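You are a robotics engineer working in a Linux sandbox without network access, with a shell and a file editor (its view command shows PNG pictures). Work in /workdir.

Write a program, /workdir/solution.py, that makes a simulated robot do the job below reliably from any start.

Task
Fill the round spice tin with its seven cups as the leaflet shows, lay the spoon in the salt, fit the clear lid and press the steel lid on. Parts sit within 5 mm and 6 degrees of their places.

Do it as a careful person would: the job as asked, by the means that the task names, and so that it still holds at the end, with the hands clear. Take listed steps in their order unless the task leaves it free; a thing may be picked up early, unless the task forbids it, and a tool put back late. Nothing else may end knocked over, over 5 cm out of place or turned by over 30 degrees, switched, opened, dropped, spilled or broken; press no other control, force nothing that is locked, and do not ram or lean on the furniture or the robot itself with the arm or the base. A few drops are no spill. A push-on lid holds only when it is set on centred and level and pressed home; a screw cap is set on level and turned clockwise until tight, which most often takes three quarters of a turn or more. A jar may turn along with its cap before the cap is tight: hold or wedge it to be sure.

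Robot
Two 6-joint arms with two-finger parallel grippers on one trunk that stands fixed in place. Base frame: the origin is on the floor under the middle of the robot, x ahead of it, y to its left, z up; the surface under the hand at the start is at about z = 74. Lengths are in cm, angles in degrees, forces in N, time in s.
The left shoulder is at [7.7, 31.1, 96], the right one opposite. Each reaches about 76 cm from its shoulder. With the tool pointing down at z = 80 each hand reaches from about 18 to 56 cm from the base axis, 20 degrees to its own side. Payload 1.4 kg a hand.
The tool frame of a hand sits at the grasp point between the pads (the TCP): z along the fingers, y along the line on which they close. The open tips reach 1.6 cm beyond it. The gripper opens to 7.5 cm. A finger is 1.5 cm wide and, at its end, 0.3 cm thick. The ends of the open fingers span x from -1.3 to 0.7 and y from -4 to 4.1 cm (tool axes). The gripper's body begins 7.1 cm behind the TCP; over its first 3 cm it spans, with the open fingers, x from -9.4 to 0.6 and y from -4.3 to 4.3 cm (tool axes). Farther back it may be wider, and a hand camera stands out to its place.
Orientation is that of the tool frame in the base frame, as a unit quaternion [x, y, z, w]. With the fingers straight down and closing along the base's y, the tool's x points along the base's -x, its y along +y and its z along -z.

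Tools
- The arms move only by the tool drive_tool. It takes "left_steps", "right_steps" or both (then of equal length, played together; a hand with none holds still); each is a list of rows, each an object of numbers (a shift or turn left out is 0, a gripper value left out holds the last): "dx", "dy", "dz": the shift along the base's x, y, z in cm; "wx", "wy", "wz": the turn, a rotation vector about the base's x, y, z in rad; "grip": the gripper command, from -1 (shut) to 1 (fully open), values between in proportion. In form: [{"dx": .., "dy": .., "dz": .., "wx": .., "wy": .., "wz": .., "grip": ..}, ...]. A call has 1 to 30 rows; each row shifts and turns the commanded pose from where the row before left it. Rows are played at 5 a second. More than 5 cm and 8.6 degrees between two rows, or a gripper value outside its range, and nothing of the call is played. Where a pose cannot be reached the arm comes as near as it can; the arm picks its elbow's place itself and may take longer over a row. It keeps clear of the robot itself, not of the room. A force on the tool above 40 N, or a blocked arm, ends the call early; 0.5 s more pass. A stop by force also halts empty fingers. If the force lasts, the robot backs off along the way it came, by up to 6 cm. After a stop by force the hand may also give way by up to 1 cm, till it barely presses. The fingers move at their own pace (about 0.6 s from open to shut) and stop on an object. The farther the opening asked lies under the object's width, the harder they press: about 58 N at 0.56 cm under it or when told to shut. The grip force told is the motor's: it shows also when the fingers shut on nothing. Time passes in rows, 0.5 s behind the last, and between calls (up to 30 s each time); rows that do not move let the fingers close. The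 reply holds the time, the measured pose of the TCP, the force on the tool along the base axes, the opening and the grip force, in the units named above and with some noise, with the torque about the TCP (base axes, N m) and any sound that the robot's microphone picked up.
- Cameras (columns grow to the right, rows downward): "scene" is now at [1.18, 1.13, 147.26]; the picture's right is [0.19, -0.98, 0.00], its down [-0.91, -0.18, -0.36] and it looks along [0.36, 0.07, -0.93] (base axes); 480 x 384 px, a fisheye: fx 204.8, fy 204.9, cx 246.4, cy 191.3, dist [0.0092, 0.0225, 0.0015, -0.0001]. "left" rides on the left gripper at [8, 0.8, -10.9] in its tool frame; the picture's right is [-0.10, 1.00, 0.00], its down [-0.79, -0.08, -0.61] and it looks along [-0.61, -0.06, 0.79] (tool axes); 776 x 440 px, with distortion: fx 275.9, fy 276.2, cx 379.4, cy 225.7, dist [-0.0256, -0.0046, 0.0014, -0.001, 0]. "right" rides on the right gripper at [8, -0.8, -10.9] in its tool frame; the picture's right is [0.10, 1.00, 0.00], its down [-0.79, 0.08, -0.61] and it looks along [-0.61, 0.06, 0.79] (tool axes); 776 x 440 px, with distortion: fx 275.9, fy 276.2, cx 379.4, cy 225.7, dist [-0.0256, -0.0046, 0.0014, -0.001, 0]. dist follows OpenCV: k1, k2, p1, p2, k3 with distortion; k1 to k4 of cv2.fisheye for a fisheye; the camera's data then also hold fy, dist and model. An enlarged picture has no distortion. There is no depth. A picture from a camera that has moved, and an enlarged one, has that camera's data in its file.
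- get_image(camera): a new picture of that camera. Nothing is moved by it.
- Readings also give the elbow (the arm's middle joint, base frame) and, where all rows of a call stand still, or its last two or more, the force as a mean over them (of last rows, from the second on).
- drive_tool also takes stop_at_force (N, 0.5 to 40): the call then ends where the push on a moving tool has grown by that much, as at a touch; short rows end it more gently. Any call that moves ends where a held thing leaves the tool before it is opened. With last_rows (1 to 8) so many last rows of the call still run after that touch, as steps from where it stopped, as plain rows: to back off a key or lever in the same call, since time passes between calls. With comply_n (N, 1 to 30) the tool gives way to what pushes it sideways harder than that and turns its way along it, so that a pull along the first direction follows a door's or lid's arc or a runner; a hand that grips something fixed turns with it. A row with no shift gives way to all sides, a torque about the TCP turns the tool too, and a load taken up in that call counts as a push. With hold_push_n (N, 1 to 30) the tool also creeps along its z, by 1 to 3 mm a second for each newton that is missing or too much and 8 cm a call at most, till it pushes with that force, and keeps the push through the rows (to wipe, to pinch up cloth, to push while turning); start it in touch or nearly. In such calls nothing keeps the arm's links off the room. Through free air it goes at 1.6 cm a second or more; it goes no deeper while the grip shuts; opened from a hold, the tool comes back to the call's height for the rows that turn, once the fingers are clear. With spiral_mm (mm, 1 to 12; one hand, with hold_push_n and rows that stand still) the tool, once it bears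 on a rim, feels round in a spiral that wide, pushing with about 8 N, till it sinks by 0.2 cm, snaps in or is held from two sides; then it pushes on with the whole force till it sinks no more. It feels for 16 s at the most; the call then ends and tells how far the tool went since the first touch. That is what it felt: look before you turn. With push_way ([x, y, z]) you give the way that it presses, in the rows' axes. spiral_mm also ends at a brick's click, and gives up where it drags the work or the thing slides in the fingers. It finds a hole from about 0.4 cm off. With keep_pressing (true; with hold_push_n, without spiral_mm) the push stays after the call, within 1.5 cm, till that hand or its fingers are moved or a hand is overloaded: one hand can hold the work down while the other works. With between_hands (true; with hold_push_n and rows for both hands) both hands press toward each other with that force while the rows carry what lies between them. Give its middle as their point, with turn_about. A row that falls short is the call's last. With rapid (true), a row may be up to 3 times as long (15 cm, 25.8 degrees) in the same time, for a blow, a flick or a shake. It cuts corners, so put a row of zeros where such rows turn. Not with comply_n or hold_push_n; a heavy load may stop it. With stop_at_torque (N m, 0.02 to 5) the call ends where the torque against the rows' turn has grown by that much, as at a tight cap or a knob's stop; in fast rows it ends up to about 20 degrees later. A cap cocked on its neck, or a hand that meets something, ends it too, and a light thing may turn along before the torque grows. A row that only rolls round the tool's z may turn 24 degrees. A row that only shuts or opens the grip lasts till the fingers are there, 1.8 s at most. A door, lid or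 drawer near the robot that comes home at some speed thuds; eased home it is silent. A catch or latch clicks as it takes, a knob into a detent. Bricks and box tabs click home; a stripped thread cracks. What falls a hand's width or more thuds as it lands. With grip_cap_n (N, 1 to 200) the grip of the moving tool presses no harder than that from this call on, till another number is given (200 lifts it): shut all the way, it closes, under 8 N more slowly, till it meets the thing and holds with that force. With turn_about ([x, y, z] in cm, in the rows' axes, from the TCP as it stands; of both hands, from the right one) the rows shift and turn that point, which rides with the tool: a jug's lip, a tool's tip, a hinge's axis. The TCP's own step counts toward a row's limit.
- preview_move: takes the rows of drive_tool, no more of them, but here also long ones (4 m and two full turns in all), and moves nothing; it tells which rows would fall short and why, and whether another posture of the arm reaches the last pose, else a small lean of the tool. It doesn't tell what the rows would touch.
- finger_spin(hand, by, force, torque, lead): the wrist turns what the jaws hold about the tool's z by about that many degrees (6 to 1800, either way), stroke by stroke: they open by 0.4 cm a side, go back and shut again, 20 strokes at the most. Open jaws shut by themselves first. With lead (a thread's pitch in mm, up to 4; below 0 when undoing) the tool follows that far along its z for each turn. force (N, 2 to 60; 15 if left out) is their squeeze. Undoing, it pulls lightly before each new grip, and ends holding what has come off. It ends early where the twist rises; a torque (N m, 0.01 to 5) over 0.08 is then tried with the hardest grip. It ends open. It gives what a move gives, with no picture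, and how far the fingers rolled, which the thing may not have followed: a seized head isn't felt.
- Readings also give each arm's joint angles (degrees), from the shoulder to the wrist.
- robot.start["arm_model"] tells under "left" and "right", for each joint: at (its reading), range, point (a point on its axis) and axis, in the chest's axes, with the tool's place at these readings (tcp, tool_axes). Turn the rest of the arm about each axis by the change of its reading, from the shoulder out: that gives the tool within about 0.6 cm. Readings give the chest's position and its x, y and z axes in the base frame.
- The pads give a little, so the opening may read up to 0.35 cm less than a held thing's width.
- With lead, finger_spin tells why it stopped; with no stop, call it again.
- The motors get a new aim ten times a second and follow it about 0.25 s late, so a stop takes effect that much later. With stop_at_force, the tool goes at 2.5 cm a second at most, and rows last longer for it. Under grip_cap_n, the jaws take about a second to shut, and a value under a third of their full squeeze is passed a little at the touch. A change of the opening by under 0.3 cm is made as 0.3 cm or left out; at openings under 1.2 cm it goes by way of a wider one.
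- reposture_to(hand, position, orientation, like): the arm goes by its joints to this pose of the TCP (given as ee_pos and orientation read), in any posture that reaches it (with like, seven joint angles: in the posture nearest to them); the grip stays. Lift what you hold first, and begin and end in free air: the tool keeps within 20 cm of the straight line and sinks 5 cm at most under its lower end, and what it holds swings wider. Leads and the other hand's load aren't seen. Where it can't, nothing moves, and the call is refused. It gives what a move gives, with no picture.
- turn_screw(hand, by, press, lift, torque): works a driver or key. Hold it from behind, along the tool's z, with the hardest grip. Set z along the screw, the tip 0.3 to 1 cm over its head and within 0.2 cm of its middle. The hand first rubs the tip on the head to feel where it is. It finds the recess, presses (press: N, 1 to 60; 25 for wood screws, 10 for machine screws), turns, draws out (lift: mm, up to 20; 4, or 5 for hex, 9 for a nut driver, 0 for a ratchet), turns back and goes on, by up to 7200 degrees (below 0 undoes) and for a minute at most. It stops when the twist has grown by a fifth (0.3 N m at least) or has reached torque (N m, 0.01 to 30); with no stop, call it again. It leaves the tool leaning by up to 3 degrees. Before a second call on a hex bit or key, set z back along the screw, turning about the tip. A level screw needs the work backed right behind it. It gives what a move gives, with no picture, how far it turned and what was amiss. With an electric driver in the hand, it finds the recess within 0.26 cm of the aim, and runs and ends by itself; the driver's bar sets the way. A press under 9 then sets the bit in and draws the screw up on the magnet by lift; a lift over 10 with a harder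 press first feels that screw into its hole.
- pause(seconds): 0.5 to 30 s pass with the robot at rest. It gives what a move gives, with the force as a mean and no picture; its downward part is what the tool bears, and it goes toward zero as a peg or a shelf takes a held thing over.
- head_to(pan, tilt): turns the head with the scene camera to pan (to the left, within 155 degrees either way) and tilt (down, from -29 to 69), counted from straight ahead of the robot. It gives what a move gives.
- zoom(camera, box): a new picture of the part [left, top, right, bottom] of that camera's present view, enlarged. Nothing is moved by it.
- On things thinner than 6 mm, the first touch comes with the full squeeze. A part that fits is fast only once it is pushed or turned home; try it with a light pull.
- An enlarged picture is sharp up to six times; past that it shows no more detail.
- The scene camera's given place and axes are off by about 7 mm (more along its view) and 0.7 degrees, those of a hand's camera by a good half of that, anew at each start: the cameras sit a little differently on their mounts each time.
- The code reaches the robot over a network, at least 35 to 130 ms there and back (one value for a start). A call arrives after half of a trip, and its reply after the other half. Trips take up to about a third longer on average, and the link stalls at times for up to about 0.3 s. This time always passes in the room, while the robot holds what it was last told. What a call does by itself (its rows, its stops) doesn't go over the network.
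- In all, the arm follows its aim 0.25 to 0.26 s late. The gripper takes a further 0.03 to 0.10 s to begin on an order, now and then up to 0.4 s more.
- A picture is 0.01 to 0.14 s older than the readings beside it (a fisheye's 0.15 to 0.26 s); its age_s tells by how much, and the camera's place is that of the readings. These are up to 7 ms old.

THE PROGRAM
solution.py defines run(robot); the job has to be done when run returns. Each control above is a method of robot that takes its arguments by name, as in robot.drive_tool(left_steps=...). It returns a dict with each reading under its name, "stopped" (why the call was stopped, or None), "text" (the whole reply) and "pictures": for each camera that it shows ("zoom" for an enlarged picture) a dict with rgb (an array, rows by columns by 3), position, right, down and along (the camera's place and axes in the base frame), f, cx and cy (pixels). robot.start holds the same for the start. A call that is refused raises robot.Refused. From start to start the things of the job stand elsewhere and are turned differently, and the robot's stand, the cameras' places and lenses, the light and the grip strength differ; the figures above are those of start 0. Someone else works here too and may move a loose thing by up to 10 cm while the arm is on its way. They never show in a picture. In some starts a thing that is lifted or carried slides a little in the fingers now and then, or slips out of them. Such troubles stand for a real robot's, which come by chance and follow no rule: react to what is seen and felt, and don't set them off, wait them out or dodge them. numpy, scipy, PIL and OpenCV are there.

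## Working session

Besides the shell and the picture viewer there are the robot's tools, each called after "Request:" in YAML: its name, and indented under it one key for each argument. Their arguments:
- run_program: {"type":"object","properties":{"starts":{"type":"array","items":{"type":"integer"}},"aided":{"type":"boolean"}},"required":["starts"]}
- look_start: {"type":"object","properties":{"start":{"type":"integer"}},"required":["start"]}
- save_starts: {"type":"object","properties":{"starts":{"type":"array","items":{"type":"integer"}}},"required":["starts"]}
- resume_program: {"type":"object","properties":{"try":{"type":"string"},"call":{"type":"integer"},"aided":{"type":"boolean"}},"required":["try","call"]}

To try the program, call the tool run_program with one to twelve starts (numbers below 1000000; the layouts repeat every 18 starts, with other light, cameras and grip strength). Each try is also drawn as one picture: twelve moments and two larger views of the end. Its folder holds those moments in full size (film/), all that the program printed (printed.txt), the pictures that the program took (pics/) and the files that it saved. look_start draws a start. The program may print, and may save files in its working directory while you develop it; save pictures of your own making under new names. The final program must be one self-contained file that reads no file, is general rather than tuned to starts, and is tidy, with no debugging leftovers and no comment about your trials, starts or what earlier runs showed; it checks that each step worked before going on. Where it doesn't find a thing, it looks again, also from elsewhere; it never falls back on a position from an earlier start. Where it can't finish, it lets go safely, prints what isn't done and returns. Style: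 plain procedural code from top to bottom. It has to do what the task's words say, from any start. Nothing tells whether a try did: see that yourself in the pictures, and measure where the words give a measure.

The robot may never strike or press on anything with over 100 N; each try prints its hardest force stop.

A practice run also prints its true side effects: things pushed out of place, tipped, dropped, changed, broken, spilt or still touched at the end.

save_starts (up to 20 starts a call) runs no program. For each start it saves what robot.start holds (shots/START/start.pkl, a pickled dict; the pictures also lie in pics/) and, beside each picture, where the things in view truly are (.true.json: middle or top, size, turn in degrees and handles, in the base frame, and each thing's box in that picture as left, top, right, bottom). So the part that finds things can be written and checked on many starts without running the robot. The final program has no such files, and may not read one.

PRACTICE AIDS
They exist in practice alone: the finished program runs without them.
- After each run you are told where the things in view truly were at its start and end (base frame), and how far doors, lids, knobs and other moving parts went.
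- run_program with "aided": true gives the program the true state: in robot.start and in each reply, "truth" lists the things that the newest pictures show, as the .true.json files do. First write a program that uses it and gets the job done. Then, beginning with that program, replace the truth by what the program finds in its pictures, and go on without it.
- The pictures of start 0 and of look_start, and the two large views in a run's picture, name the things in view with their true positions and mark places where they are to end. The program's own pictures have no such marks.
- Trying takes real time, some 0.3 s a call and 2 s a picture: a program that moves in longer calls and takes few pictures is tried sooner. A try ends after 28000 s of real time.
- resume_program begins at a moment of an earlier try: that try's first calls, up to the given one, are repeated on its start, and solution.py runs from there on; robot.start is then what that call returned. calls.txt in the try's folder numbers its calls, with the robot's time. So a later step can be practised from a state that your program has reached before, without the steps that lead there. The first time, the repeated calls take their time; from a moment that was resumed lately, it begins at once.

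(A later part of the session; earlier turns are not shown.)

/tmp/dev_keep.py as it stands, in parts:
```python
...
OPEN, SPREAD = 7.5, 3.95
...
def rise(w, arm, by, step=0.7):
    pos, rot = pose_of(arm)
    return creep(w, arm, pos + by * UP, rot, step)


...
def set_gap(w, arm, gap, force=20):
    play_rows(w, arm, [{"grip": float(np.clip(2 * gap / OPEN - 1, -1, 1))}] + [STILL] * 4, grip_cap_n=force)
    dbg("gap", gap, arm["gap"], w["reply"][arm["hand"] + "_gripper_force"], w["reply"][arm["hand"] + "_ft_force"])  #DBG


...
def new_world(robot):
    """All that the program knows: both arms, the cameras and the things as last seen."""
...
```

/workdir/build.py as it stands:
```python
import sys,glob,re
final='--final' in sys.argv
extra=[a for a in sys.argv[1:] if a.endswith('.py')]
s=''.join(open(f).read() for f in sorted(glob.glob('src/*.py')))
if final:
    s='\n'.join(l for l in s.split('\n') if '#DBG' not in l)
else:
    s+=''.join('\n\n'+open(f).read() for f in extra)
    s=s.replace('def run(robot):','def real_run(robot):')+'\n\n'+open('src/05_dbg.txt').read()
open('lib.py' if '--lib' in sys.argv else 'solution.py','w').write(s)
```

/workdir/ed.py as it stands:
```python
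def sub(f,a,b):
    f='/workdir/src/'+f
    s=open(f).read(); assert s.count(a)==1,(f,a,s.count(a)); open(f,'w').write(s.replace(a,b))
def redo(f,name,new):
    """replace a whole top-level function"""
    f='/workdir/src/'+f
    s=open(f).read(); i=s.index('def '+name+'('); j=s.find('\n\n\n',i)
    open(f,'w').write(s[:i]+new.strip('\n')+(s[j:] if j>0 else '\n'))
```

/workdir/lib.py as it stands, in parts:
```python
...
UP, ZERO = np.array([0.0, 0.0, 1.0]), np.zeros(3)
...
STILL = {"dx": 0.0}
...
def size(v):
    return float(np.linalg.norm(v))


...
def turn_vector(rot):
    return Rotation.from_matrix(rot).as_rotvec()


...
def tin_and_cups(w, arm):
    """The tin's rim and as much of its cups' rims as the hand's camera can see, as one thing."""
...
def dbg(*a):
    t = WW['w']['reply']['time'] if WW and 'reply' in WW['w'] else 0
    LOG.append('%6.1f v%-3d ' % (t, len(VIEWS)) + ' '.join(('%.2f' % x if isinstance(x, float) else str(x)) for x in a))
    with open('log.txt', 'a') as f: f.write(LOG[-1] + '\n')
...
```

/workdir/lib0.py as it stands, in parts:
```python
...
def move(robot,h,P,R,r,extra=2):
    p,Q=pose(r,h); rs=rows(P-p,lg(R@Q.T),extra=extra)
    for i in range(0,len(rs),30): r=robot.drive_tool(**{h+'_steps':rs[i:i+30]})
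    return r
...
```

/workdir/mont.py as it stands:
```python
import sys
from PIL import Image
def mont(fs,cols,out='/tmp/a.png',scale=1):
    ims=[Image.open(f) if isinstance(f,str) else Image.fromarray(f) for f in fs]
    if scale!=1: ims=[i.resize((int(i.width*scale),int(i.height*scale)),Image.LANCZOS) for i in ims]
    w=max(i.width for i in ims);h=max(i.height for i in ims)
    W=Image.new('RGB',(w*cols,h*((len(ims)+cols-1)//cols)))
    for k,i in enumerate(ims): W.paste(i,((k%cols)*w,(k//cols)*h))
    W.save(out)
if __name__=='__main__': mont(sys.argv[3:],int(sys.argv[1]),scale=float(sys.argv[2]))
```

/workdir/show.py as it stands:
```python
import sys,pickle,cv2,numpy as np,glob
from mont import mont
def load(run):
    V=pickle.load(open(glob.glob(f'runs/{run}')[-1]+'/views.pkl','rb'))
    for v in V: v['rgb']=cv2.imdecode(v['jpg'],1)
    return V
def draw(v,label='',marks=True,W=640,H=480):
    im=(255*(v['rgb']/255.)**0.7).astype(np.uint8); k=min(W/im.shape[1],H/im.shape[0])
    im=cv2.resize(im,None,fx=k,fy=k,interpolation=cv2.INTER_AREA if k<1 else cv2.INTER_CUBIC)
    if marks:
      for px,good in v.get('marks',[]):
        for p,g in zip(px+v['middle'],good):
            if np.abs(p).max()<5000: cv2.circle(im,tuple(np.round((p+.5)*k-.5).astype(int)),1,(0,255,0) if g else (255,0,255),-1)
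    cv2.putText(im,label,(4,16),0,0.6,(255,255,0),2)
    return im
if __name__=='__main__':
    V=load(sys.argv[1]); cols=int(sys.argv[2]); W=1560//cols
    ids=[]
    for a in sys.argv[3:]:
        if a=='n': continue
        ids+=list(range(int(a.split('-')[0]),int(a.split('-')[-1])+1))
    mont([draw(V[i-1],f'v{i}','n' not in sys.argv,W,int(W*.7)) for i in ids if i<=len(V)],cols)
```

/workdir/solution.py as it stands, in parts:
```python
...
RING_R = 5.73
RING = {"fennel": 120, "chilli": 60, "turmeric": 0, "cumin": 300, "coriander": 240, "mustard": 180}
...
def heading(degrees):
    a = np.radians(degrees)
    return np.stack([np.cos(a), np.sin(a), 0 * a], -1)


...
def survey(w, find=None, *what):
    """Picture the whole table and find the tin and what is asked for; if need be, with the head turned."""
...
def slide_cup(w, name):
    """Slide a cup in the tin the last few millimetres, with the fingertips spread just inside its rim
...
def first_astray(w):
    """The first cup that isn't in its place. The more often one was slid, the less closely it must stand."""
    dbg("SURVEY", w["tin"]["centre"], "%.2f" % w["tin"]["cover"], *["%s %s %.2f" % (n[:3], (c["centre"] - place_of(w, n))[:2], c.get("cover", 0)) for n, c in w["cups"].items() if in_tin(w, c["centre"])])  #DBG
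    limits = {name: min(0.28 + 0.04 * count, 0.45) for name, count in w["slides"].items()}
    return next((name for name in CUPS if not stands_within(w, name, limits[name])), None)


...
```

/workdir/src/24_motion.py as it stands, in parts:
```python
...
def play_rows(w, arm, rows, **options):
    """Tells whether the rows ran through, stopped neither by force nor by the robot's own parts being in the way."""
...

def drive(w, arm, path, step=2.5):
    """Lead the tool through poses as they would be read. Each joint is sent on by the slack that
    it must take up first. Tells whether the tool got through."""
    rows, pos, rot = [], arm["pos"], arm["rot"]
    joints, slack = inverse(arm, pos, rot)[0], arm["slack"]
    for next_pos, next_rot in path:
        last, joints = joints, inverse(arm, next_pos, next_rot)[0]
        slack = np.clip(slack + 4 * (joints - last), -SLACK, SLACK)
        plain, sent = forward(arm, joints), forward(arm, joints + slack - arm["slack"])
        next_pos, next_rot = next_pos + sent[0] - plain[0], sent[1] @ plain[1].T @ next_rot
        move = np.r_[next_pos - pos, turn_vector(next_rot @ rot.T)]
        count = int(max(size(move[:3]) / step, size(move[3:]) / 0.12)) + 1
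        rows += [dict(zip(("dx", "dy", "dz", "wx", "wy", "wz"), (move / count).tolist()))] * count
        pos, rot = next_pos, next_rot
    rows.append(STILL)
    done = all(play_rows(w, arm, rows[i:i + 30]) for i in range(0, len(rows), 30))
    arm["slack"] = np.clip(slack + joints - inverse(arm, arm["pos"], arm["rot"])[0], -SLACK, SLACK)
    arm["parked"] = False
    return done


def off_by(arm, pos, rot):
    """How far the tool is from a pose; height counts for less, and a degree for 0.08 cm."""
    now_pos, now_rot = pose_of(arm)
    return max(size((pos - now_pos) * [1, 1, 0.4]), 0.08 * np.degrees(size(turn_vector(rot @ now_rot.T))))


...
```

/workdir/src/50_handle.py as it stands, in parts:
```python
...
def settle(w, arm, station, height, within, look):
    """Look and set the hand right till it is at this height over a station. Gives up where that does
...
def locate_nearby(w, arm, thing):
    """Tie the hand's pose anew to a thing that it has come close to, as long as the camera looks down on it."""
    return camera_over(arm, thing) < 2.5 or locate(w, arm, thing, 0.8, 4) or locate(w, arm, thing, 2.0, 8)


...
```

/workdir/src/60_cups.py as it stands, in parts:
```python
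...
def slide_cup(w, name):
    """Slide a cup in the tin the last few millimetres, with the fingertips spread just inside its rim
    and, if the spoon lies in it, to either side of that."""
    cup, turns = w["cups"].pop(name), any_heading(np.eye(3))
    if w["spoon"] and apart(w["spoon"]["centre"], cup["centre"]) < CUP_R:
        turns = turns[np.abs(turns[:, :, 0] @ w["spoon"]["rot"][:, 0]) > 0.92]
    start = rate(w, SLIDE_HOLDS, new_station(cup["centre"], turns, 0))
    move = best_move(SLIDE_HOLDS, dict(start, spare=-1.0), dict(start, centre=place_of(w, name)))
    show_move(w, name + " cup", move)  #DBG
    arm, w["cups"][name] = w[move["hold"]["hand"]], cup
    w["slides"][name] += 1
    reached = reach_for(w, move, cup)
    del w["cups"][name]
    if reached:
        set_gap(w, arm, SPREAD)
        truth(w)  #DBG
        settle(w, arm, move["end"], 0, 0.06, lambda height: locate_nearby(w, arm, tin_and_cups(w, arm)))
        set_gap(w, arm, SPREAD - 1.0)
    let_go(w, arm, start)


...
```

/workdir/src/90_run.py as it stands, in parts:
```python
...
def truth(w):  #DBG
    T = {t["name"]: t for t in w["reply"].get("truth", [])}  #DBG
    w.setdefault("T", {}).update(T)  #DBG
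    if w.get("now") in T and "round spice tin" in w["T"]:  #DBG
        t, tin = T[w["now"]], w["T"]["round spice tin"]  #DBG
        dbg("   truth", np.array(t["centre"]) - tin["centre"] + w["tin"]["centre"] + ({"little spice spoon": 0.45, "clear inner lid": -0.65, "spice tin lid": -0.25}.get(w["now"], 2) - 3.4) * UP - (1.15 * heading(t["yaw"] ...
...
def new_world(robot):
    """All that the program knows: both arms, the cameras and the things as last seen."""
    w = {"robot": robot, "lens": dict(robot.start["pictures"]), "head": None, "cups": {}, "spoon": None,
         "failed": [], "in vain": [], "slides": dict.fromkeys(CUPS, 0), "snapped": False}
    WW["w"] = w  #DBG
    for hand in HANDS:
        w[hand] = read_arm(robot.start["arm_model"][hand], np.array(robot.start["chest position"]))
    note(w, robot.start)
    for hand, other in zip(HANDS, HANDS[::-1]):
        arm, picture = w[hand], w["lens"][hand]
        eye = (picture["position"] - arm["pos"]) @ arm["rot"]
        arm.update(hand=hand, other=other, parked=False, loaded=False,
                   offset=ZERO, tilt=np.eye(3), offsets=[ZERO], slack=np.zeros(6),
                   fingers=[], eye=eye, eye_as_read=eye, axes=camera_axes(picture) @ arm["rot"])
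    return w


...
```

```bash
cd /workdir && awk '$1>595' runs/065_start90090/log.txt | grep -v "standing" | cut -c1-200 | head -30; python3 show.py 065_start90090 3 94 99 100 102 103 104
```

```text
 596.3 v103 gap 2.95 2.73 0.00 [-0.9, -0.8, 1.4]
 597.6 v103   creep [0.13 0.07 0.42] [ 1.1 -0.7 -0.6]
 598.6 v103   creep [0.53 0.17 0.41] [ 0.1  0.1 -1. ]
 599.6 v103   creep [ 0.2   0.08 -0.01] [ 1.   0.2 -3.1]
 600.8 v103   creep [-0.03 -0.02 -0.11] [ 0.3  0.2 -1.7]
 602.0 v103   creep [-0.03 -0.08 -0.13] [ 0.7  0.1 -1. ]
 603.2 v103   creep [-0.11  0.03 -0.07] [ 0.5 -0.1 -1. ]
 604.5 v103   creep [-0.01 -0.01 -0.1 ] [-1.9 -0.8 -1.6]
 619.1 v103 gap 7.50 2.96 0.10 [-1.0, 2.3, -2.3]
 619.1 v104 cups [0.11 0.12 0.11 1.54 0.03 0.71 0.11] [4 3 0 5 1 6 2] [0.64 0.73 0.7  0.83 0.9  0.43 0.87] [0.06 0.   0.  ]
 619.1 v104 SURVEY FAILED
 619.1 v105 cups [0.11 0.11 0.13 1.54 0.01 0.64 0.1 ] [4 3 1 5 0 6 2] [0.64 0.74 0.64 0.84 0.92 0.5  0.85] [ 0.04 -0.01  0.  ]
 619.1 v105 SURVEY FAILED
 619.1 v106 cups [0.11 0.12 0.13 1.54 0.01 0.71 0.1 ] [4 3 1 5 0 6 2] [0.65 0.73 0.7  0.85 0.9  0.45 0.86] [ 0.05 -0.   -0.  ]
 619.1 v106 SURVEY FAILED
 619.1 v106 END mem 408 cpu 64.18
```

View /tmp/a.png

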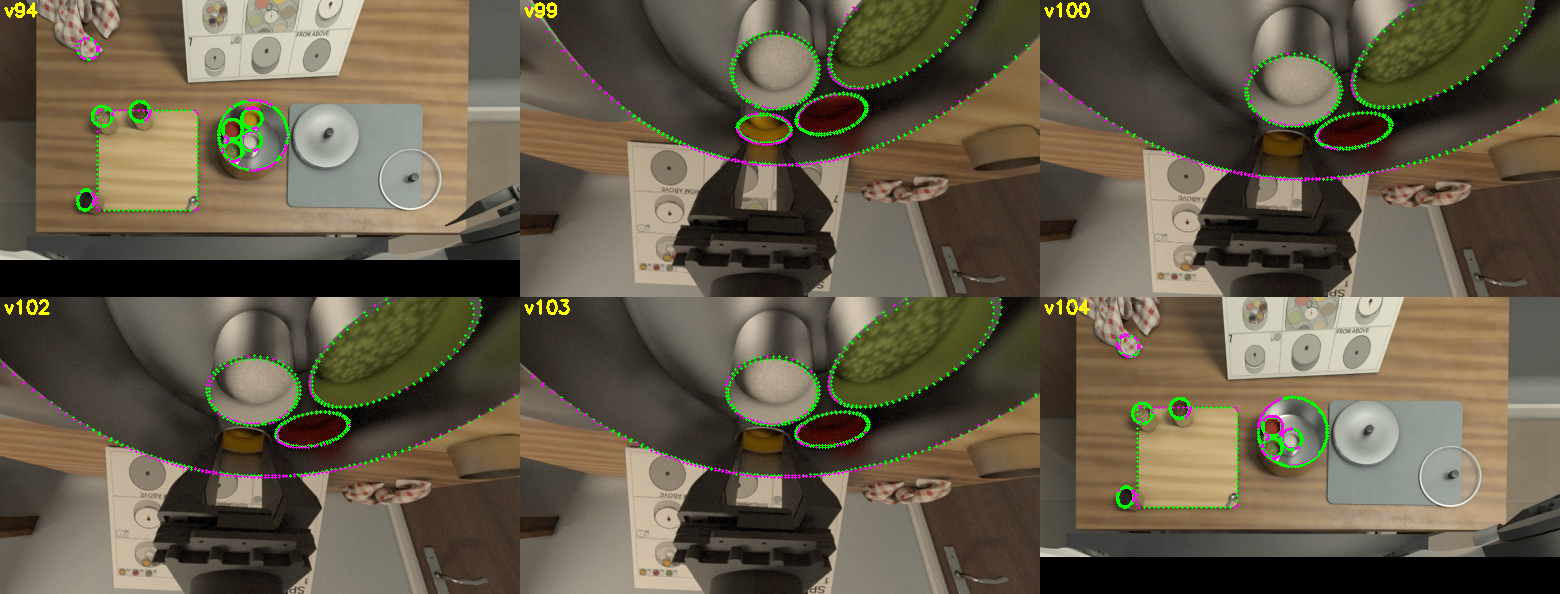

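View /workdir/runs/065_start90090/film.png

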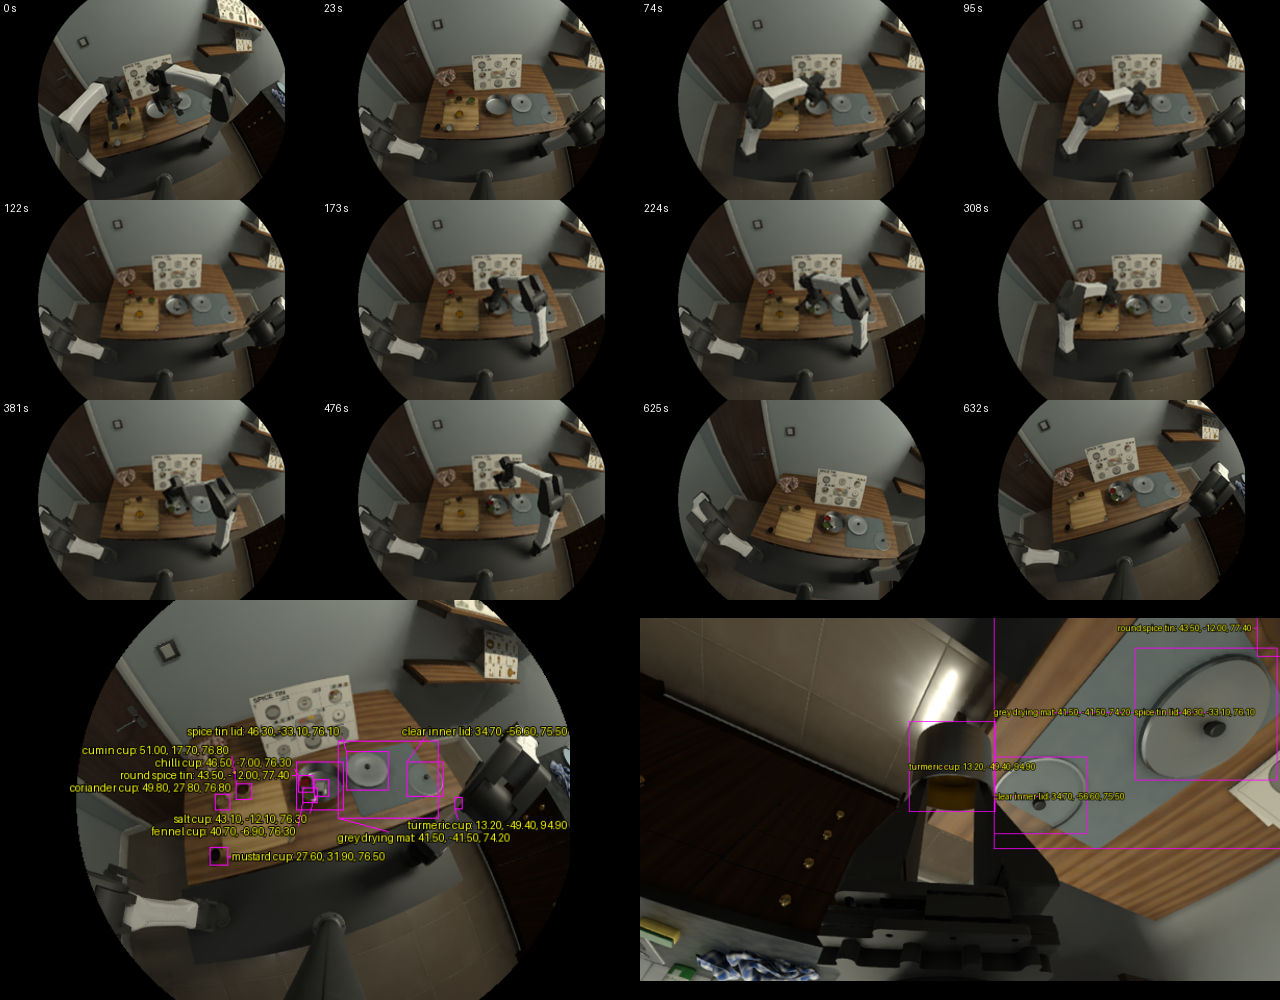

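```bash
cd /workdir && awk '$2>592 && $2<606' runs/065_start90090/calls.txt; python3 build.py && cp solution.py /tmp/dev_keep.py && python3 - <<'E'
src=open('solution.py').read()
src+='''

def real_run(robot):
    w = new_world(robot)
    arm = w["right"]
    def show(tag):
        r = robot.zoom(camera="right", box=[280, 150, 480, 300])
        cv2.imwrite("t_%s.png" % tag, r["pictures"]["zoom"]["rgb"][..., ::-1])
        T = {t["name"]: t for t in r.get("truth", [])}
        t = T.get("turmeric cup", {})
        print(tag, arm["pos"], arm["gap"], t.get("centre"), t.get("tilt"), T.get("salt cup", {}).get("centre"))
    show("a")
    set_gap(w, arm, SPREAD - 1.0); show("b")
    rise(w, arm, 0.69); show("c")
    rise(w, arm, 0.69); show("d")
    set_gap(w, arm, 1.5); show("e")
    rise(w, arm, 2, 1.5); show("f")
'''
open('solution.py','w').write(src)
E
```

```text
480 592.6 s drive_tool
481 592.7 s zoom
482 593.9 s drive_tool
483 596.3 s drive_tool
484 597.6 s drive_tool
485 598.6 s drive_tool
486 599.6 s drive_tool
487 600.8 s drive_tool
488 602.0 s drive_tool
489 603.2 s drive_tool
490 604.5 s drive_tool
```

Request:
resume_program:
  try: "065_start90090"
  call: 482
  aided: true

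```text
start 90090: the program ran to its end; ended at 605 s after 16 calls; force stops 0; side effects: none; picture: runs/066_start90090/film.png
truly, at the start (base frame, cm): round spice tin middle [43.5, -12.0, 77.4], turned -90.0 degrees; salt cup middle [27.2, 22.9, 76.8], turned -97.0 degrees; turmeric cup middle [37.8, 16.3, 76.8], turned 177.0 degrees; chilli cup middle [59.4, 26.2, 76.0], turned -12.0 degrees; fennel cup middle [49.0, 7.5, 76.8], turned -90.0 degrees; mustard cup middle [27.6, 31.8, 76.5], turned 11.0 degrees; coriander cup middle [49.8, 27.8, 76.8], turned -106.0 degrees; cumin cup middle [51.0, 17.7, 76.8], turned 158.0 degrees; little spice spoon middle [27.7, 3.9, 75.2], turned 149.0 degrees; clear inner lid middle [34.7, -56.6, 75.5], turned 24.0 degrees; spice tin lid middle [46.3, -33.1, 76.1], turned 89.0 degrees; square beech board middle [40.0, 16.5, 74.4], turned -90.0 degrees; grey drying mat middle [41.5, -41.5, 74.2], turned -91.0 degrees; spice tin leaflet middle [72.5, -15.3, 87.3], turned -88.0 degrees
truly, at the end (base frame, cm): round spice tin middle [43.5, -12.0, 77.4], turned -90.0 degrees; salt cup middle [42.8, -12.2, 76.3], turned -51.0 degrees; turmeric cup middle [48.1, -12.2, 76.3], turned 106.0 degrees; chilli cup middle [46.5, -7.0, 76.3], turned -39.0 degrees; fennel cup middle [40.7, -6.9, 76.3], turned -8.0 degrees; mustard cup middle [27.6, 31.9, 76.5], turned 11.0 degrees; coriander cup middle [49.8, 27.8, 76.8], turned -106.0 degrees; cumin cup middle [51.0, 17.7, 76.8], turned 158.0 degrees; clear inner lid middle [34.7, -56.6, 75.5], turned 24.0 degrees; spice tin lid middle [46.3, -33.1, 76.1], turned 89.0 degrees; spice tin leaflet middle [72.5, -15.3, 87.3], turned -88.0 degrees; square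 beech board middle [40.0, 16.5, 74.4], turned -90.0 degrees; grey drying mat middle [41.5, -41.5, 74.2], turned -91.0 degrees
a [ 48.63 -11.62  79.29] 3.92 [49.2, -12.1, 76.3] 0 [43.5, -12.1, 76.3]
b [ 47.84 -11.52  78.72] 2.73 [48.9, -11.9, 76.3] 1 [43.5, -12.1, 76.3]
c [ 47.55 -11.61  78.81] 2.75 [48.5, -12.0, 76.3] 1 [43.3, -12.1, 76.3]
d [ 47.15 -11.73  79.17] 2.75 [48.1, -12.2, 76.7] 1 [42.8, -12.1, 76.3]
e [ 47.19 -11.64  79.45] 1.62 [48.1, -12.2, 76.3] 0 [42.8, -12.2, 76.3]
f [ 47.16 -11.63  81.41] 1.62 [48.1, -12.2, 76.3] 0 [42.8, -12.2, 76.3]
```

```bash
cd /workdir/runs/066_start90090 && cat printed.txt; python3 - <<'E'
import cv2,numpy as np
ims=[cv2.resize(cv2.imread('t_%s.png'%t),(520,390)) for t in 'abcdef']
ims=[np.uint8(255*(i/255.)**0.6) for i in ims]
cv2.imwrite('/tmp/a.png',np.vstack([np.hstack(ims[:3]),np.hstack(ims[3:])]))
E
```

```text
a [ 48.63 -11.62  79.29] 3.92 [49.2, -12.1, 76.3] 0 [43.5, -12.1, 76.3]
b [ 47.84 -11.52  78.72] 2.73 [48.9, -11.9, 76.3] 1 [43.5, -12.1, 76.3]
c [ 47.55 -11.61  78.81] 2.75 [48.5, -12.0, 76.3] 1 [43.3, -12.1, 76.3]
d [ 47.15 -11.73  79.17] 2.75 [48.1, -12.2, 76.7] 1 [42.8, -12.1, 76.3]
e [ 47.19 -11.64  79.45] 1.62 [48.1, -12.2, 76.3] 0 [42.8, -12.2, 76.3]
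f [ 47.16 -11.63  81.41] 1.62 [48.1, -12.2, 76.3] 0 [42.8, -12.2, 76.3]
```

View /tmp/a.png

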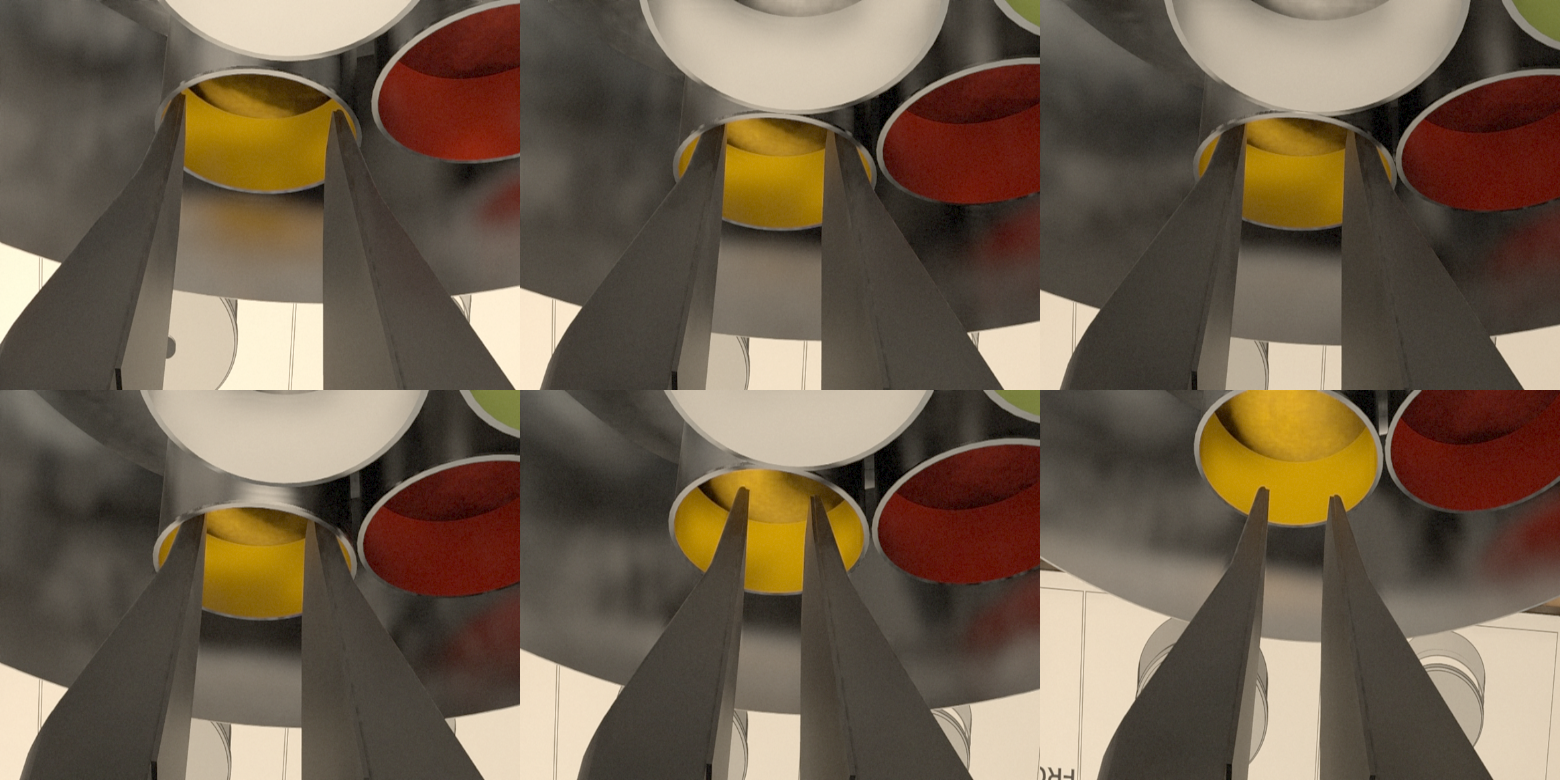

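```bash
cd /workdir && python3 - <<'E'
import re,glob
import numpy as np
out=[]
for f in sorted(glob.glob('runs/0[5-6]*/log.txt')):
    L=open(f).read().split('\n')
    for i,l in enumerate(L):
        if ' gap 3.95 ' in l:
            j=i+1; seq=[]
            while j<len(L) and ' gap ' not in L[j]:
                m=re.search(r'stage 0 (\S+)',L[j])
                if m: seq.append('s'+m.group(1))
                m=re.search(r' go (\d) \[([^\]]*)\] (\S+)',L[j])
                if m: seq.append('g%s:%s'%(m.group(1),m.group(3)))
                j+=1
            first=re.search(r'creep \[([^\]]*)\]',L[j+1]) if j+1<len(L) else None
            print(f[5:19], l.split()[4], ' '.join(seq), '|', L[j].split()[4] if j<len(L) else '', first.group(1) if first else '')
E
```

```text
052_start90052 3.74 s0.33 g4:0.13 s0.11 g1:0.04 s0.11 g1:0.05 s0.11 g4:0.05 | 2.86  0.01 -0.01 -0.03
058_start90061 3.70 s0.41 g4:0.06 s0.33 g4:0.09 s0.07 | 2.90 
058_start90061 3.60 s0.34 g4:0.02 s0.17 g4:0.05 s0.14 g3:0.03 s0.14 g2:0.05 | 2.90 
059_start90061 3.76 s0.47 g4:0.10 s0.26 g4:0.10 s0.19 g4:0.08 s0.21 g3:0.05 | 2.97 
059_start90061 3.76 s0.55 g4:0.13 s0.16 g3:0.05 s0.08 | 2.97 
060_start90072 3.83 s0.52 g4:0.06 s0.13 g4:0.05 s0.12 g3:0.04 s0.10 g4:0.08 | 2.97  0.08 -0.15  0.03
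060_start90072 3.66 s0.44 g4:0.10 s0.14 g1:0.05 s0.08 | 3.10 -0.11  0.07  0.03
060_start90076 3.56 s0.32 g2:0.02 s0.05 | 2.97  0.06 -0.1   0.17
060_start90080 3.63 s0.46 g4:0.06 s0.09 g1:0.06 s0.09 g3:0.04 s0.06 | 2.94 -0.01  0.04  0.05
061_start90052 3.73 s0.15 g4:0.10 s0.08 | 2.87 -0.09 -0.04  0.04
061_start90069 3.84 s0.22 g4:0.18 s0.22 g4:0.06 s0.12 g3:0.06 s0.13 g4:0.09 | 2.94  0.17 -0.01  0.28
061_start90069 3.57 s0.49 g4:0.10 s0.10 g4:0.17 s0.19 g4:0.11 s0.19 g4:0.13 | 2.94 -0.19 -0.01 -0.13
061_start90082 3.78 s0.59 g3:0.02 s0.10 g2:0.04 s0.01 | 2.98 -0.09  0.08  0.06
065_start90087 3.70 s0.65 g4:0.08 s0.12 g4:0.03 s0.04 | 3.11 -0.04 -0.04 -0.03
065_start90087 3.56 s0.30 g4:0.11 s0.18 g1:0.05 s0.17 g4:0.11 s0.18 g1:0.06 | 2.96 0.05 0.06 0.22
065_start90087 3.76 s0.28 g2:0.05 s0.12 g4:0.07 s0.26 g1:0.03 s0.14 g4:0.08 | 2.88  0.05  0.01 -0.03
065_start90090 3.68 s0.41 g2:0.03 s0.07 | 3.10 -0.03  0.03  0.1 
065_start90090 3.89 s0.40 g4:0.11 s0.20 g4:0.04 s0.14 g4:0.10 s0.13 g1:0.04 | 2.73 0.13 0.07 0.42
065_start90093 3.18 s0.45 g4:0.04 s0.04 | 2.92  0.1  -0.07  0.34
065_start90094 3.75 s0.34 g4:0.11 s0.17 g2:0.01 s0.06 | 2.86 0.07 0.05 0.22
065_start90094 3.70 s0.22 g1:0.02 s0.04 | 3.09  0.02 -0.03 -0.21
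065_start90095 3.77 s0.49 g4:0.12 s0.25 g3:0.06 s0.13 g2:0.06 s0.09 g1:0.05 | 2.90  0.12 -0.02  0.14
```

```bash
cd /workdir && python3 - <<'E'
from ed import *
sub('24_motion.py','''def drive(w, arm, path, step=2.5):''','''def move_between(pos, rot, next_pos, next_rot):
    return np.r_[next_pos - pos, turn_vector(next_rot @ rot.T)]


def rows_for(move, step):
    count = int(max(size(move[:3]) / step, size(move[3:]) / 0.12)) + 1
    return [dict(zip(("dx", "dy", "dz", "wx", "wy", "wz"), (move / count).tolist()))] * count


def drive(w, arm, path, step=2.5):''')
sub('24_motion.py','''        move = np.r_[next_pos - pos, turn_vector(next_rot @ rot.T)]
        count = int(max(size(move[:3]) / step, size(move[3:]) / 0.12)) + 1
        rows += [dict(zip(("dx", "dy", "dz", "wx", "wy", "wz"), (move / count).tolist()))] * count
        pos, rot = next_pos, next_rot
''','''        move = move_between(pos, rot, next_pos, next_rot)
        rows += rows_for(move, step)
        pos, rot, arm["sent"] = next_pos, next_rot, arm["sent"] + move
''')
sub('24_motion.py','''def off_by(arm, pos, rot):''','''def slacken(w, arm, before):
    """Take back what the arm was sent since an earlier state and hasn't followed, lest it spring on once free."""
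    followed = move_between(before["pos"], before["rot"], arm["pos"], arm["rot"])
    dbg("SLACKEN", followed + before["sent"] - arm["sent"], "followed", followed)  #DBG
    play_rows(w, arm, rows_for(followed + before["sent"] - arm["sent"], 1.0) + [STILL])
    dbg("   moved", move_between(before["pos"], before["rot"], arm["pos"], arm["rot"]) - followed)  #DBG
    arm["slack"] = before["slack"]


def off_by(arm, pos, rot):''')
sub('60_cups.py','''        set_gap(w, arm, SPREAD)
        truth(w)  #DBG
        settle(w, arm, move["end"], 0, 0.06, lambda height: locate_nearby(w, arm, tin_and_cups(w, arm)))
        set_gap(w, arm, SPREAD - 1.0)
''','''        free = dict(arm)
        set_gap(w, arm, SPREAD)
        truth(w)  #DBG
        settle(w, arm, move["end"], 0, 0.06, lambda height: locate_nearby(w, arm, tin_and_cups(w, arm)))
        slacken(w, arm, free)
        p0 = arm["pos"]  #DBG
        set_gap(w, arm, SPREAD - 1.0)
        dbg("   jump", arm["pos"] - p0)  #DBG
        rise(w, arm, 1.0)
        set_gap(w, arm, SPREAD - 2.5)
''')
sub('90_run.py','''offsets=[ZERO], slack=np.zeros(6),''','''offsets=[ZERO], slack=np.zeros(6), sent=np.zeros(6),''')
E
python3 build.py; awk '$2>528 && $2<543' runs/065_start90090/calls.txt | head -8
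```

```text
427 528.7 s drive_tool
428 529.9 s drive_tool
429 531.1 s drive_tool
430 537.7 s drive_tool
431 539.3 s drive_tool
432 541.1 s drive_tool
433 541.2 s zoom
434 541.4 s zoom
```

```bash
cd /workdir && python3 - <<'E'
src=open('solution.py').read()
src+='''

OFF = {}
_place_of = place_of
def place_of(w, name):
    return _place_of(w, name) + OFF.get(name, ZERO)

def real_run(robot):
    w = new_world(robot)
    def tr():
        r = robot.get_image(camera="scene")
        T = {t["name"]: t for t in r.get("truth", [])}
        tin = np.array(T["round spice tin"]["centre"])
        print([(n, (np.array(T[n + " cup"]["centre"]) - tin - (RING_R * heading(RING[n]) if n in RING else 0))[:2].round(2).tolist()) for n in ("salt", "fennel", "chilli", "turmeric") if n + " cup" in T])
    survey(w, find_cups); tr()
    for name, off in (("turmeric", [0, 0, 0]), ("turmeric", [-0.2, -1.0, 0]), ("turmeric", [0, 0, 0]), ("salt", [-0.3, -0.6, 0]), ("salt", [0, 0, 0]), ("fennel", [-0.8, -0.6, 0]), ("fennel", [0, 0, 0])):
        OFF[name] = np.array(off)
        slide_cup(w, name)
        survey(w, find_cups); first_astray(w); print(name, off); tr()
'''
open('solution.py','w').write(src)
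E
```

```text
(no output)
```

Request:
resume_program:
  try: "065_start90090"
  call: 432
  aided: true

```text
start 90090: the program ran to its end; ended at 1041 s after 420 calls; force stops 0; side effects: none; picture: runs/067_start90090/film.png
truly, at the start (base frame, cm): round spice tin middle [43.5, -12.0, 77.4], turned -90.0 degrees; salt cup middle [27.2, 22.9, 76.8], turned -97.0 degrees; turmeric cup middle [37.8, 16.3, 76.8], turned 177.0 degrees; chilli cup middle [59.4, 26.2, 76.0], turned -12.0 degrees; fennel cup middle [49.0, 7.5, 76.8], turned -90.0 degrees; mustard cup middle [27.6, 31.8, 76.5], turned 11.0 degrees; coriander cup middle [49.8, 27.8, 76.8], turned -106.0 degrees; cumin cup middle [51.0, 17.7, 76.8], turned 158.0 degrees; little spice spoon middle [27.7, 3.9, 75.2], turned 149.0 degrees; clear inner lid middle [34.7, -56.6, 75.5], turned 24.0 degrees; spice tin lid middle [46.3, -33.1, 76.1], turned 89.0 degrees; square beech board middle [40.0, 16.5, 74.4], turned -90.0 degrees; grey drying mat middle [41.5, -41.5, 74.2], turned -91.0 degrees; spice tin leaflet middle [72.5, -15.3, 87.3], turned -88.0 degrees
truly, at the end (base frame, cm): round spice tin middle [43.5, -12.0, 77.4], turned -90.0 degrees; salt cup middle [43.5, -12.0, 76.3], turned -52.0 degrees; turmeric cup middle [49.1, -11.7, 76.3], turned 106.0 degrees; chilli cup middle [46.5, -7.0, 76.3], turned -39.0 degrees; fennel cup middle [40.7, -7.1, 76.3], turned -10.0 degrees; mustard cup middle [27.6, 31.9, 76.5], turned 11.0 degrees; coriander cup middle [49.8, 27.8, 76.8], turned -106.0 degrees; cumin cup middle [51.0, 17.7, 76.8], turned 158.0 degrees; clear inner lid middle [34.7, -56.6, 75.5], turned 24.0 degrees; spice tin lid middle [46.3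, -33.1, 76.1], turned 89.0 degrees; grey drying mat middle [41.5, -41.5, 74.2], turned -91.0 degrees
[('salt', [0.0, -0.1]), ('fennel', [0.07, 0.14]), ('chilli', [0.13, 0.04]), ('turmeric', [0.17, -0.1])]
turmeric [0, 0, 0]
[('salt', [0.0, -0.1]), ('fennel', [0.07, 0.14]), ('chilli', [0.13, 0.04]), ('turmeric', [-0.03, 0.1])]
turmeric [-0.2, -1.0, 0]
[('salt', [0.0, -0.1]), ('fennel', [0.07, 0.14]), ('chilli', [0.13, 0.04]), ('turmeric', [-0.33, -1.1])]
turmeric [0, 0, 0]
[('salt', [0.0, -0.1]), ('fennel', [0.07, 0.14]), ('chilli', [0.13, 0.04]), ('turmeric', [-0.13, 0.3])]
salt [-0.3, -0.6, 0]
[('salt', [-0.3, -0.6]), ('fennel', [0.07, 0.14]), ('chilli', [0.13, 0.04]), ('turmeric', [-0.13, 0.3])]
salt [0, 0, 0]
[('salt', [0.0, 0.0]), ('fennel', [0.07, 0.14]), ('chilli', [0.13, 0.04]), ('turmeric', [-0.13, 0.3])]
fennel [-0.8, -0.6, 0]
[('salt', [0.0, 0.0]), ('fennel', [-1.03, -0.56]), ('chilli', [0.13, 0.04]), ('turmeric', [-0.13, 0.3])]
fennel [0, 0, 0]
[('salt', [0.0, 0.0]), ('fennel', [0.07, -0.06]), ('chilli', [0.13, 0.04]), ('turmeric', [-0.13, 0.3])]
```

```bash
cd /workdir && grep "====\|SLACKEN\|moved\|jump\|stage 0 \|gap 3.95\|gap 2.95" runs/067_start90090/log.txt | cut -c1-170
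```

```text
 548.6 v1   ==== turmeric cup right pitch 30 yaw 0 w 4.0 [0.08 0.   0.99] room 0.60 [ 49.23 -13.16  78.3 ] 0 -> [ 48.92 -13.01  78.3 ] 0 TIN
 568.5 v3   gap 2.95 2.90 0.10 [0.3, -0.6, 0.2]
 590.8 v8   gap 3.95 3.86 0.10 [-1.0, -0.6, 1.5]
 590.8 v9   stage 0 0.51 est [ 49.37 -13.25  78.25]
 596.1 v10  stage 0 0.22 est [ 49.13 -12.95  78.42]
 601.6 v11  stage 0 0.12 est [ 49.03 -12.96  78.35]
 606.0 v12  stage 0 0.10 est [ 48.97 -12.93  78.36]
 611.4 v12  SLACKEN [ 1.09  0.59  0.97  0.02 -0.05 -0.01] followed [-0.44  0.34 -0.06  0.    0.   -0.  ]
 612.6 v12     moved [0.09 0.13 0.08 0.   0.   0.  ]
 614.4 v12  gap 2.95 3.04 0.10 [-1.0, -1.5, 1.3]
 614.4 v12     jump [-0.09  0.01 -0.22]
 635.9 v13  ==== turmeric cup right pitch 30 yaw 0 w 4.0 [0.08 0.   0.99] room 0.60 [ 49.   -12.94  78.3 ] -10 -> [ 48.71 -14.01  78.3 ] -10 TIN
 653.5 v15  gap 2.95 2.90 0.00 [-1.3, -0.1, -0.2]
 674.5 v19  gap 3.95 3.74 0.00 [-1.3, -1.0, 0.8]
 674.5 v20  stage 0 1.03 est [ 49.01 -13.03  78.14]
 679.8 v21  stage 0 0.07 est [ 48.79 -14.01  78.26]
 679.8 v21  SLACKEN [-0.3  -0.22 -0.66 -0.01  0.02  0.  ] followed [-0.23 -1.22  0.05 -0.01 -0.01 -0.  ]
 681.2 v21     moved [-0.21 -0.16 -0.15 -0.    0.01  0.  ]
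 683.0 v21  gap 2.95 2.84 0.10 [-1.2, -0.5, -0.8]
 683.0 v21     jump [ 0.01 -0.04  0.  ]
 704.1 v22  ==== turmeric cup right pitch 20 yaw 0 w 4.0 [0.01 0.   0.94] room 0.60 [ 48.88 -14.23  78.3 ] -15 -> [ 49.26 -13.03  78.3 ] -15 TIN
 721.6 v24  gap 2.95 2.99 0.10 [0.4, 0.1, 0.3]
 739.3 v27  gap 3.95 3.60 0.00 [-0.4, -0.6, -0.1]
 739.3 v28  stage 0 1.46 est [ 49.   -14.47  78.24]
 743.6 v29  stage 0 0.05 est [ 49.28 -12.99  78.28]
 743.6 v29  SLACKEN [ 0.09  0.01  0.08 -0.   -0.    0.01] followed [ 0.38  1.38  0.02 -0.   -0.01  0.  ]
 745.0 v29     moved [-0.03  0.06  0.02  0.    0.   -0.  ]
 746.8 v29  gap 2.95 3.02 0.10 [-2.0, -1.3, 0.9]
 746.8 v29     jump [0.2  0.07 0.07]
 768.3 v30  ==== salt cup right pitch 15 yaw 0 w 4.0 [-0.02  0.    0.92] room 0.60 [ 43.23 -13.05  78.3 ] -25 -> [ 42.87 -13.6   78.3 ] -25 TIN
 786.0 v32  gap 2.95 2.99 0.00 [-0.3, -0.4, 0.3]
 805.3 v35  gap 3.95 3.74 0.10 [-0.3, 0.8, 1.6]
 805.3 v36  stage 0 0.56 est [ 43.18 -13.15  78.27]
 807.7 v37  stage 0 0.03 est [ 42.87 -13.64  78.28]
 807.7 v37  SLACKEN [-0.08  0.05 -0.22 -0.    0.    0.01] followed [-0.34 -0.54 -0.07  0.    0.    0.  ]
 809.0 v37     moved [-0.04  0.08  0.02  0.    0.    0.  ]
 810.8 v37  gap 2.95 2.87 0.20 [0.3, 0.1, 0.9]
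 810.8 v37     jump [-0.09 -0.09 -0.15]
 832.3 v38  ==== salt cup right pitch 15 yaw 0 w 4.0 [-0.02  0.    0.92] room 0.60 [ 42.99 -13.56  78.3 ] 25 -> [ 43.24 -13.03  78.3 ] 25 TIN
 849.2 v39  gap 2.95 2.90 0.10 [0.7, 0.6, -0.7]
 863.7 v41  gap 3.95 3.71 0.10 [-0.1, -0.4, 0.2]
 863.7 v42  stage 0 0.67 est [ 43.11 -13.69  78.26]
 869.1 v43  stage 0 0.10 est [ 43.25 -12.93  78.26]
 871.4 v44  stage 0 0.06 est [ 43.31 -13.03  78.27]
 871.4 v44  SLACKEN [-0.1  -0.17 -0.45 -0.01  0.01  0.  ] followed [ 0.3   0.57  0.01 -0.   -0.02 -0.  ]
 872.8 v44     moved [-0.08 -0.05 -0.04 -0.    0.   -0.  ]
 874.6 v44  gap 2.95 2.84 0.00 [-3.4, -1.9, 0.9]
 874.6 v44     jump [-0.03 -0.02 -0.28]
 895.8 v45  ==== fennel cup right pitch 10 yaw 0 w 4.0 [-0.05  0.    0.91] room 0.59 [40.48 -7.91 78.3 ] -55 -> [39.53 -8.64 78.3 ] -55 TIN
 912.7 v46  gap 2.95 2.90 0.10 [0.3, -0.8, -0.5]
 932.5 v50  gap 3.95 3.65 0.00 [0.6, 0.9, 2.0]
 932.5 v51  stage 0 1.12 est [40.5  -8.06 78.24]
 935.8 v52  stage 0 0.15 est [39.64 -8.73 78.16]
 939.1 v53  stage 0 0.13 est [39.41 -8.58 78.37]
 942.5 v54  stage 0 0.11 est [39.62 -8.59 78.17]
 943.8 v54  SLACKEN [-0.13 -0.14 -0.7  -0.01  0.01 -0.  ] followed [-1.06 -0.66  0.01  0.01  0.01 -0.01]
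 944.8 v54     moved [-0.02  0.02 -0.08 -0.   -0.    0.  ]
 946.6 v54  gap 2.95 2.84 0.00 [5.2, 3.0, -1.0]
 946.6 v54     jump [ 0.   -0.06 -0.13]
 968.5 v55  ==== fennel cup right pitch 10 yaw 0 w 4.0 [-0.05  0.    0.91] room 0.60 [39.41 -8.52 78.3 ] -50 -> [40.34 -8.05 78.3 ] -50 TIN
 985.4 v56  gap 2.95 2.93 0.10 [1.0, -0.2, 0.1]
1006.3 v61  gap 3.95 3.60 0.00 [-0.1, 0.0, 0.6]
1006.3 v62  stage 0 1.30 est [39.28 -8.79 78.29]
1011.7 v63  stage 0 0.07 est [40.42 -8.05 78.33]
1011.7 v63  SLACKEN [-0.13 -0.19  0.16 -0.01  0.   -0.  ] followed [ 1.22  0.61  0.01  0.   -0.   -0.01]
1013.0 v63     moved [-0.05 -0.07  0.01 -0.    0.    0.  ]
1014.9 v63  gap 2.95 2.90 0.10 [1.0, 1.4, 0.5]
1014.9 v63     jump [ 0.04 -0.03 -0.04]
```

```bash
cd /workdir && cp -r src old/src_v17 && python3 build.py && tail -5 solution.py
```

```text
    except BaseException:
        dbg(traceback.format_exc()); print(traceback.format_exc()[-900:])
    import resource
    dbg('END', 'mem', resource.getrusage(resource.RUSAGE_SELF).ru_maxrss // 1024, 'cpu', time.process_time())
    dump()
```

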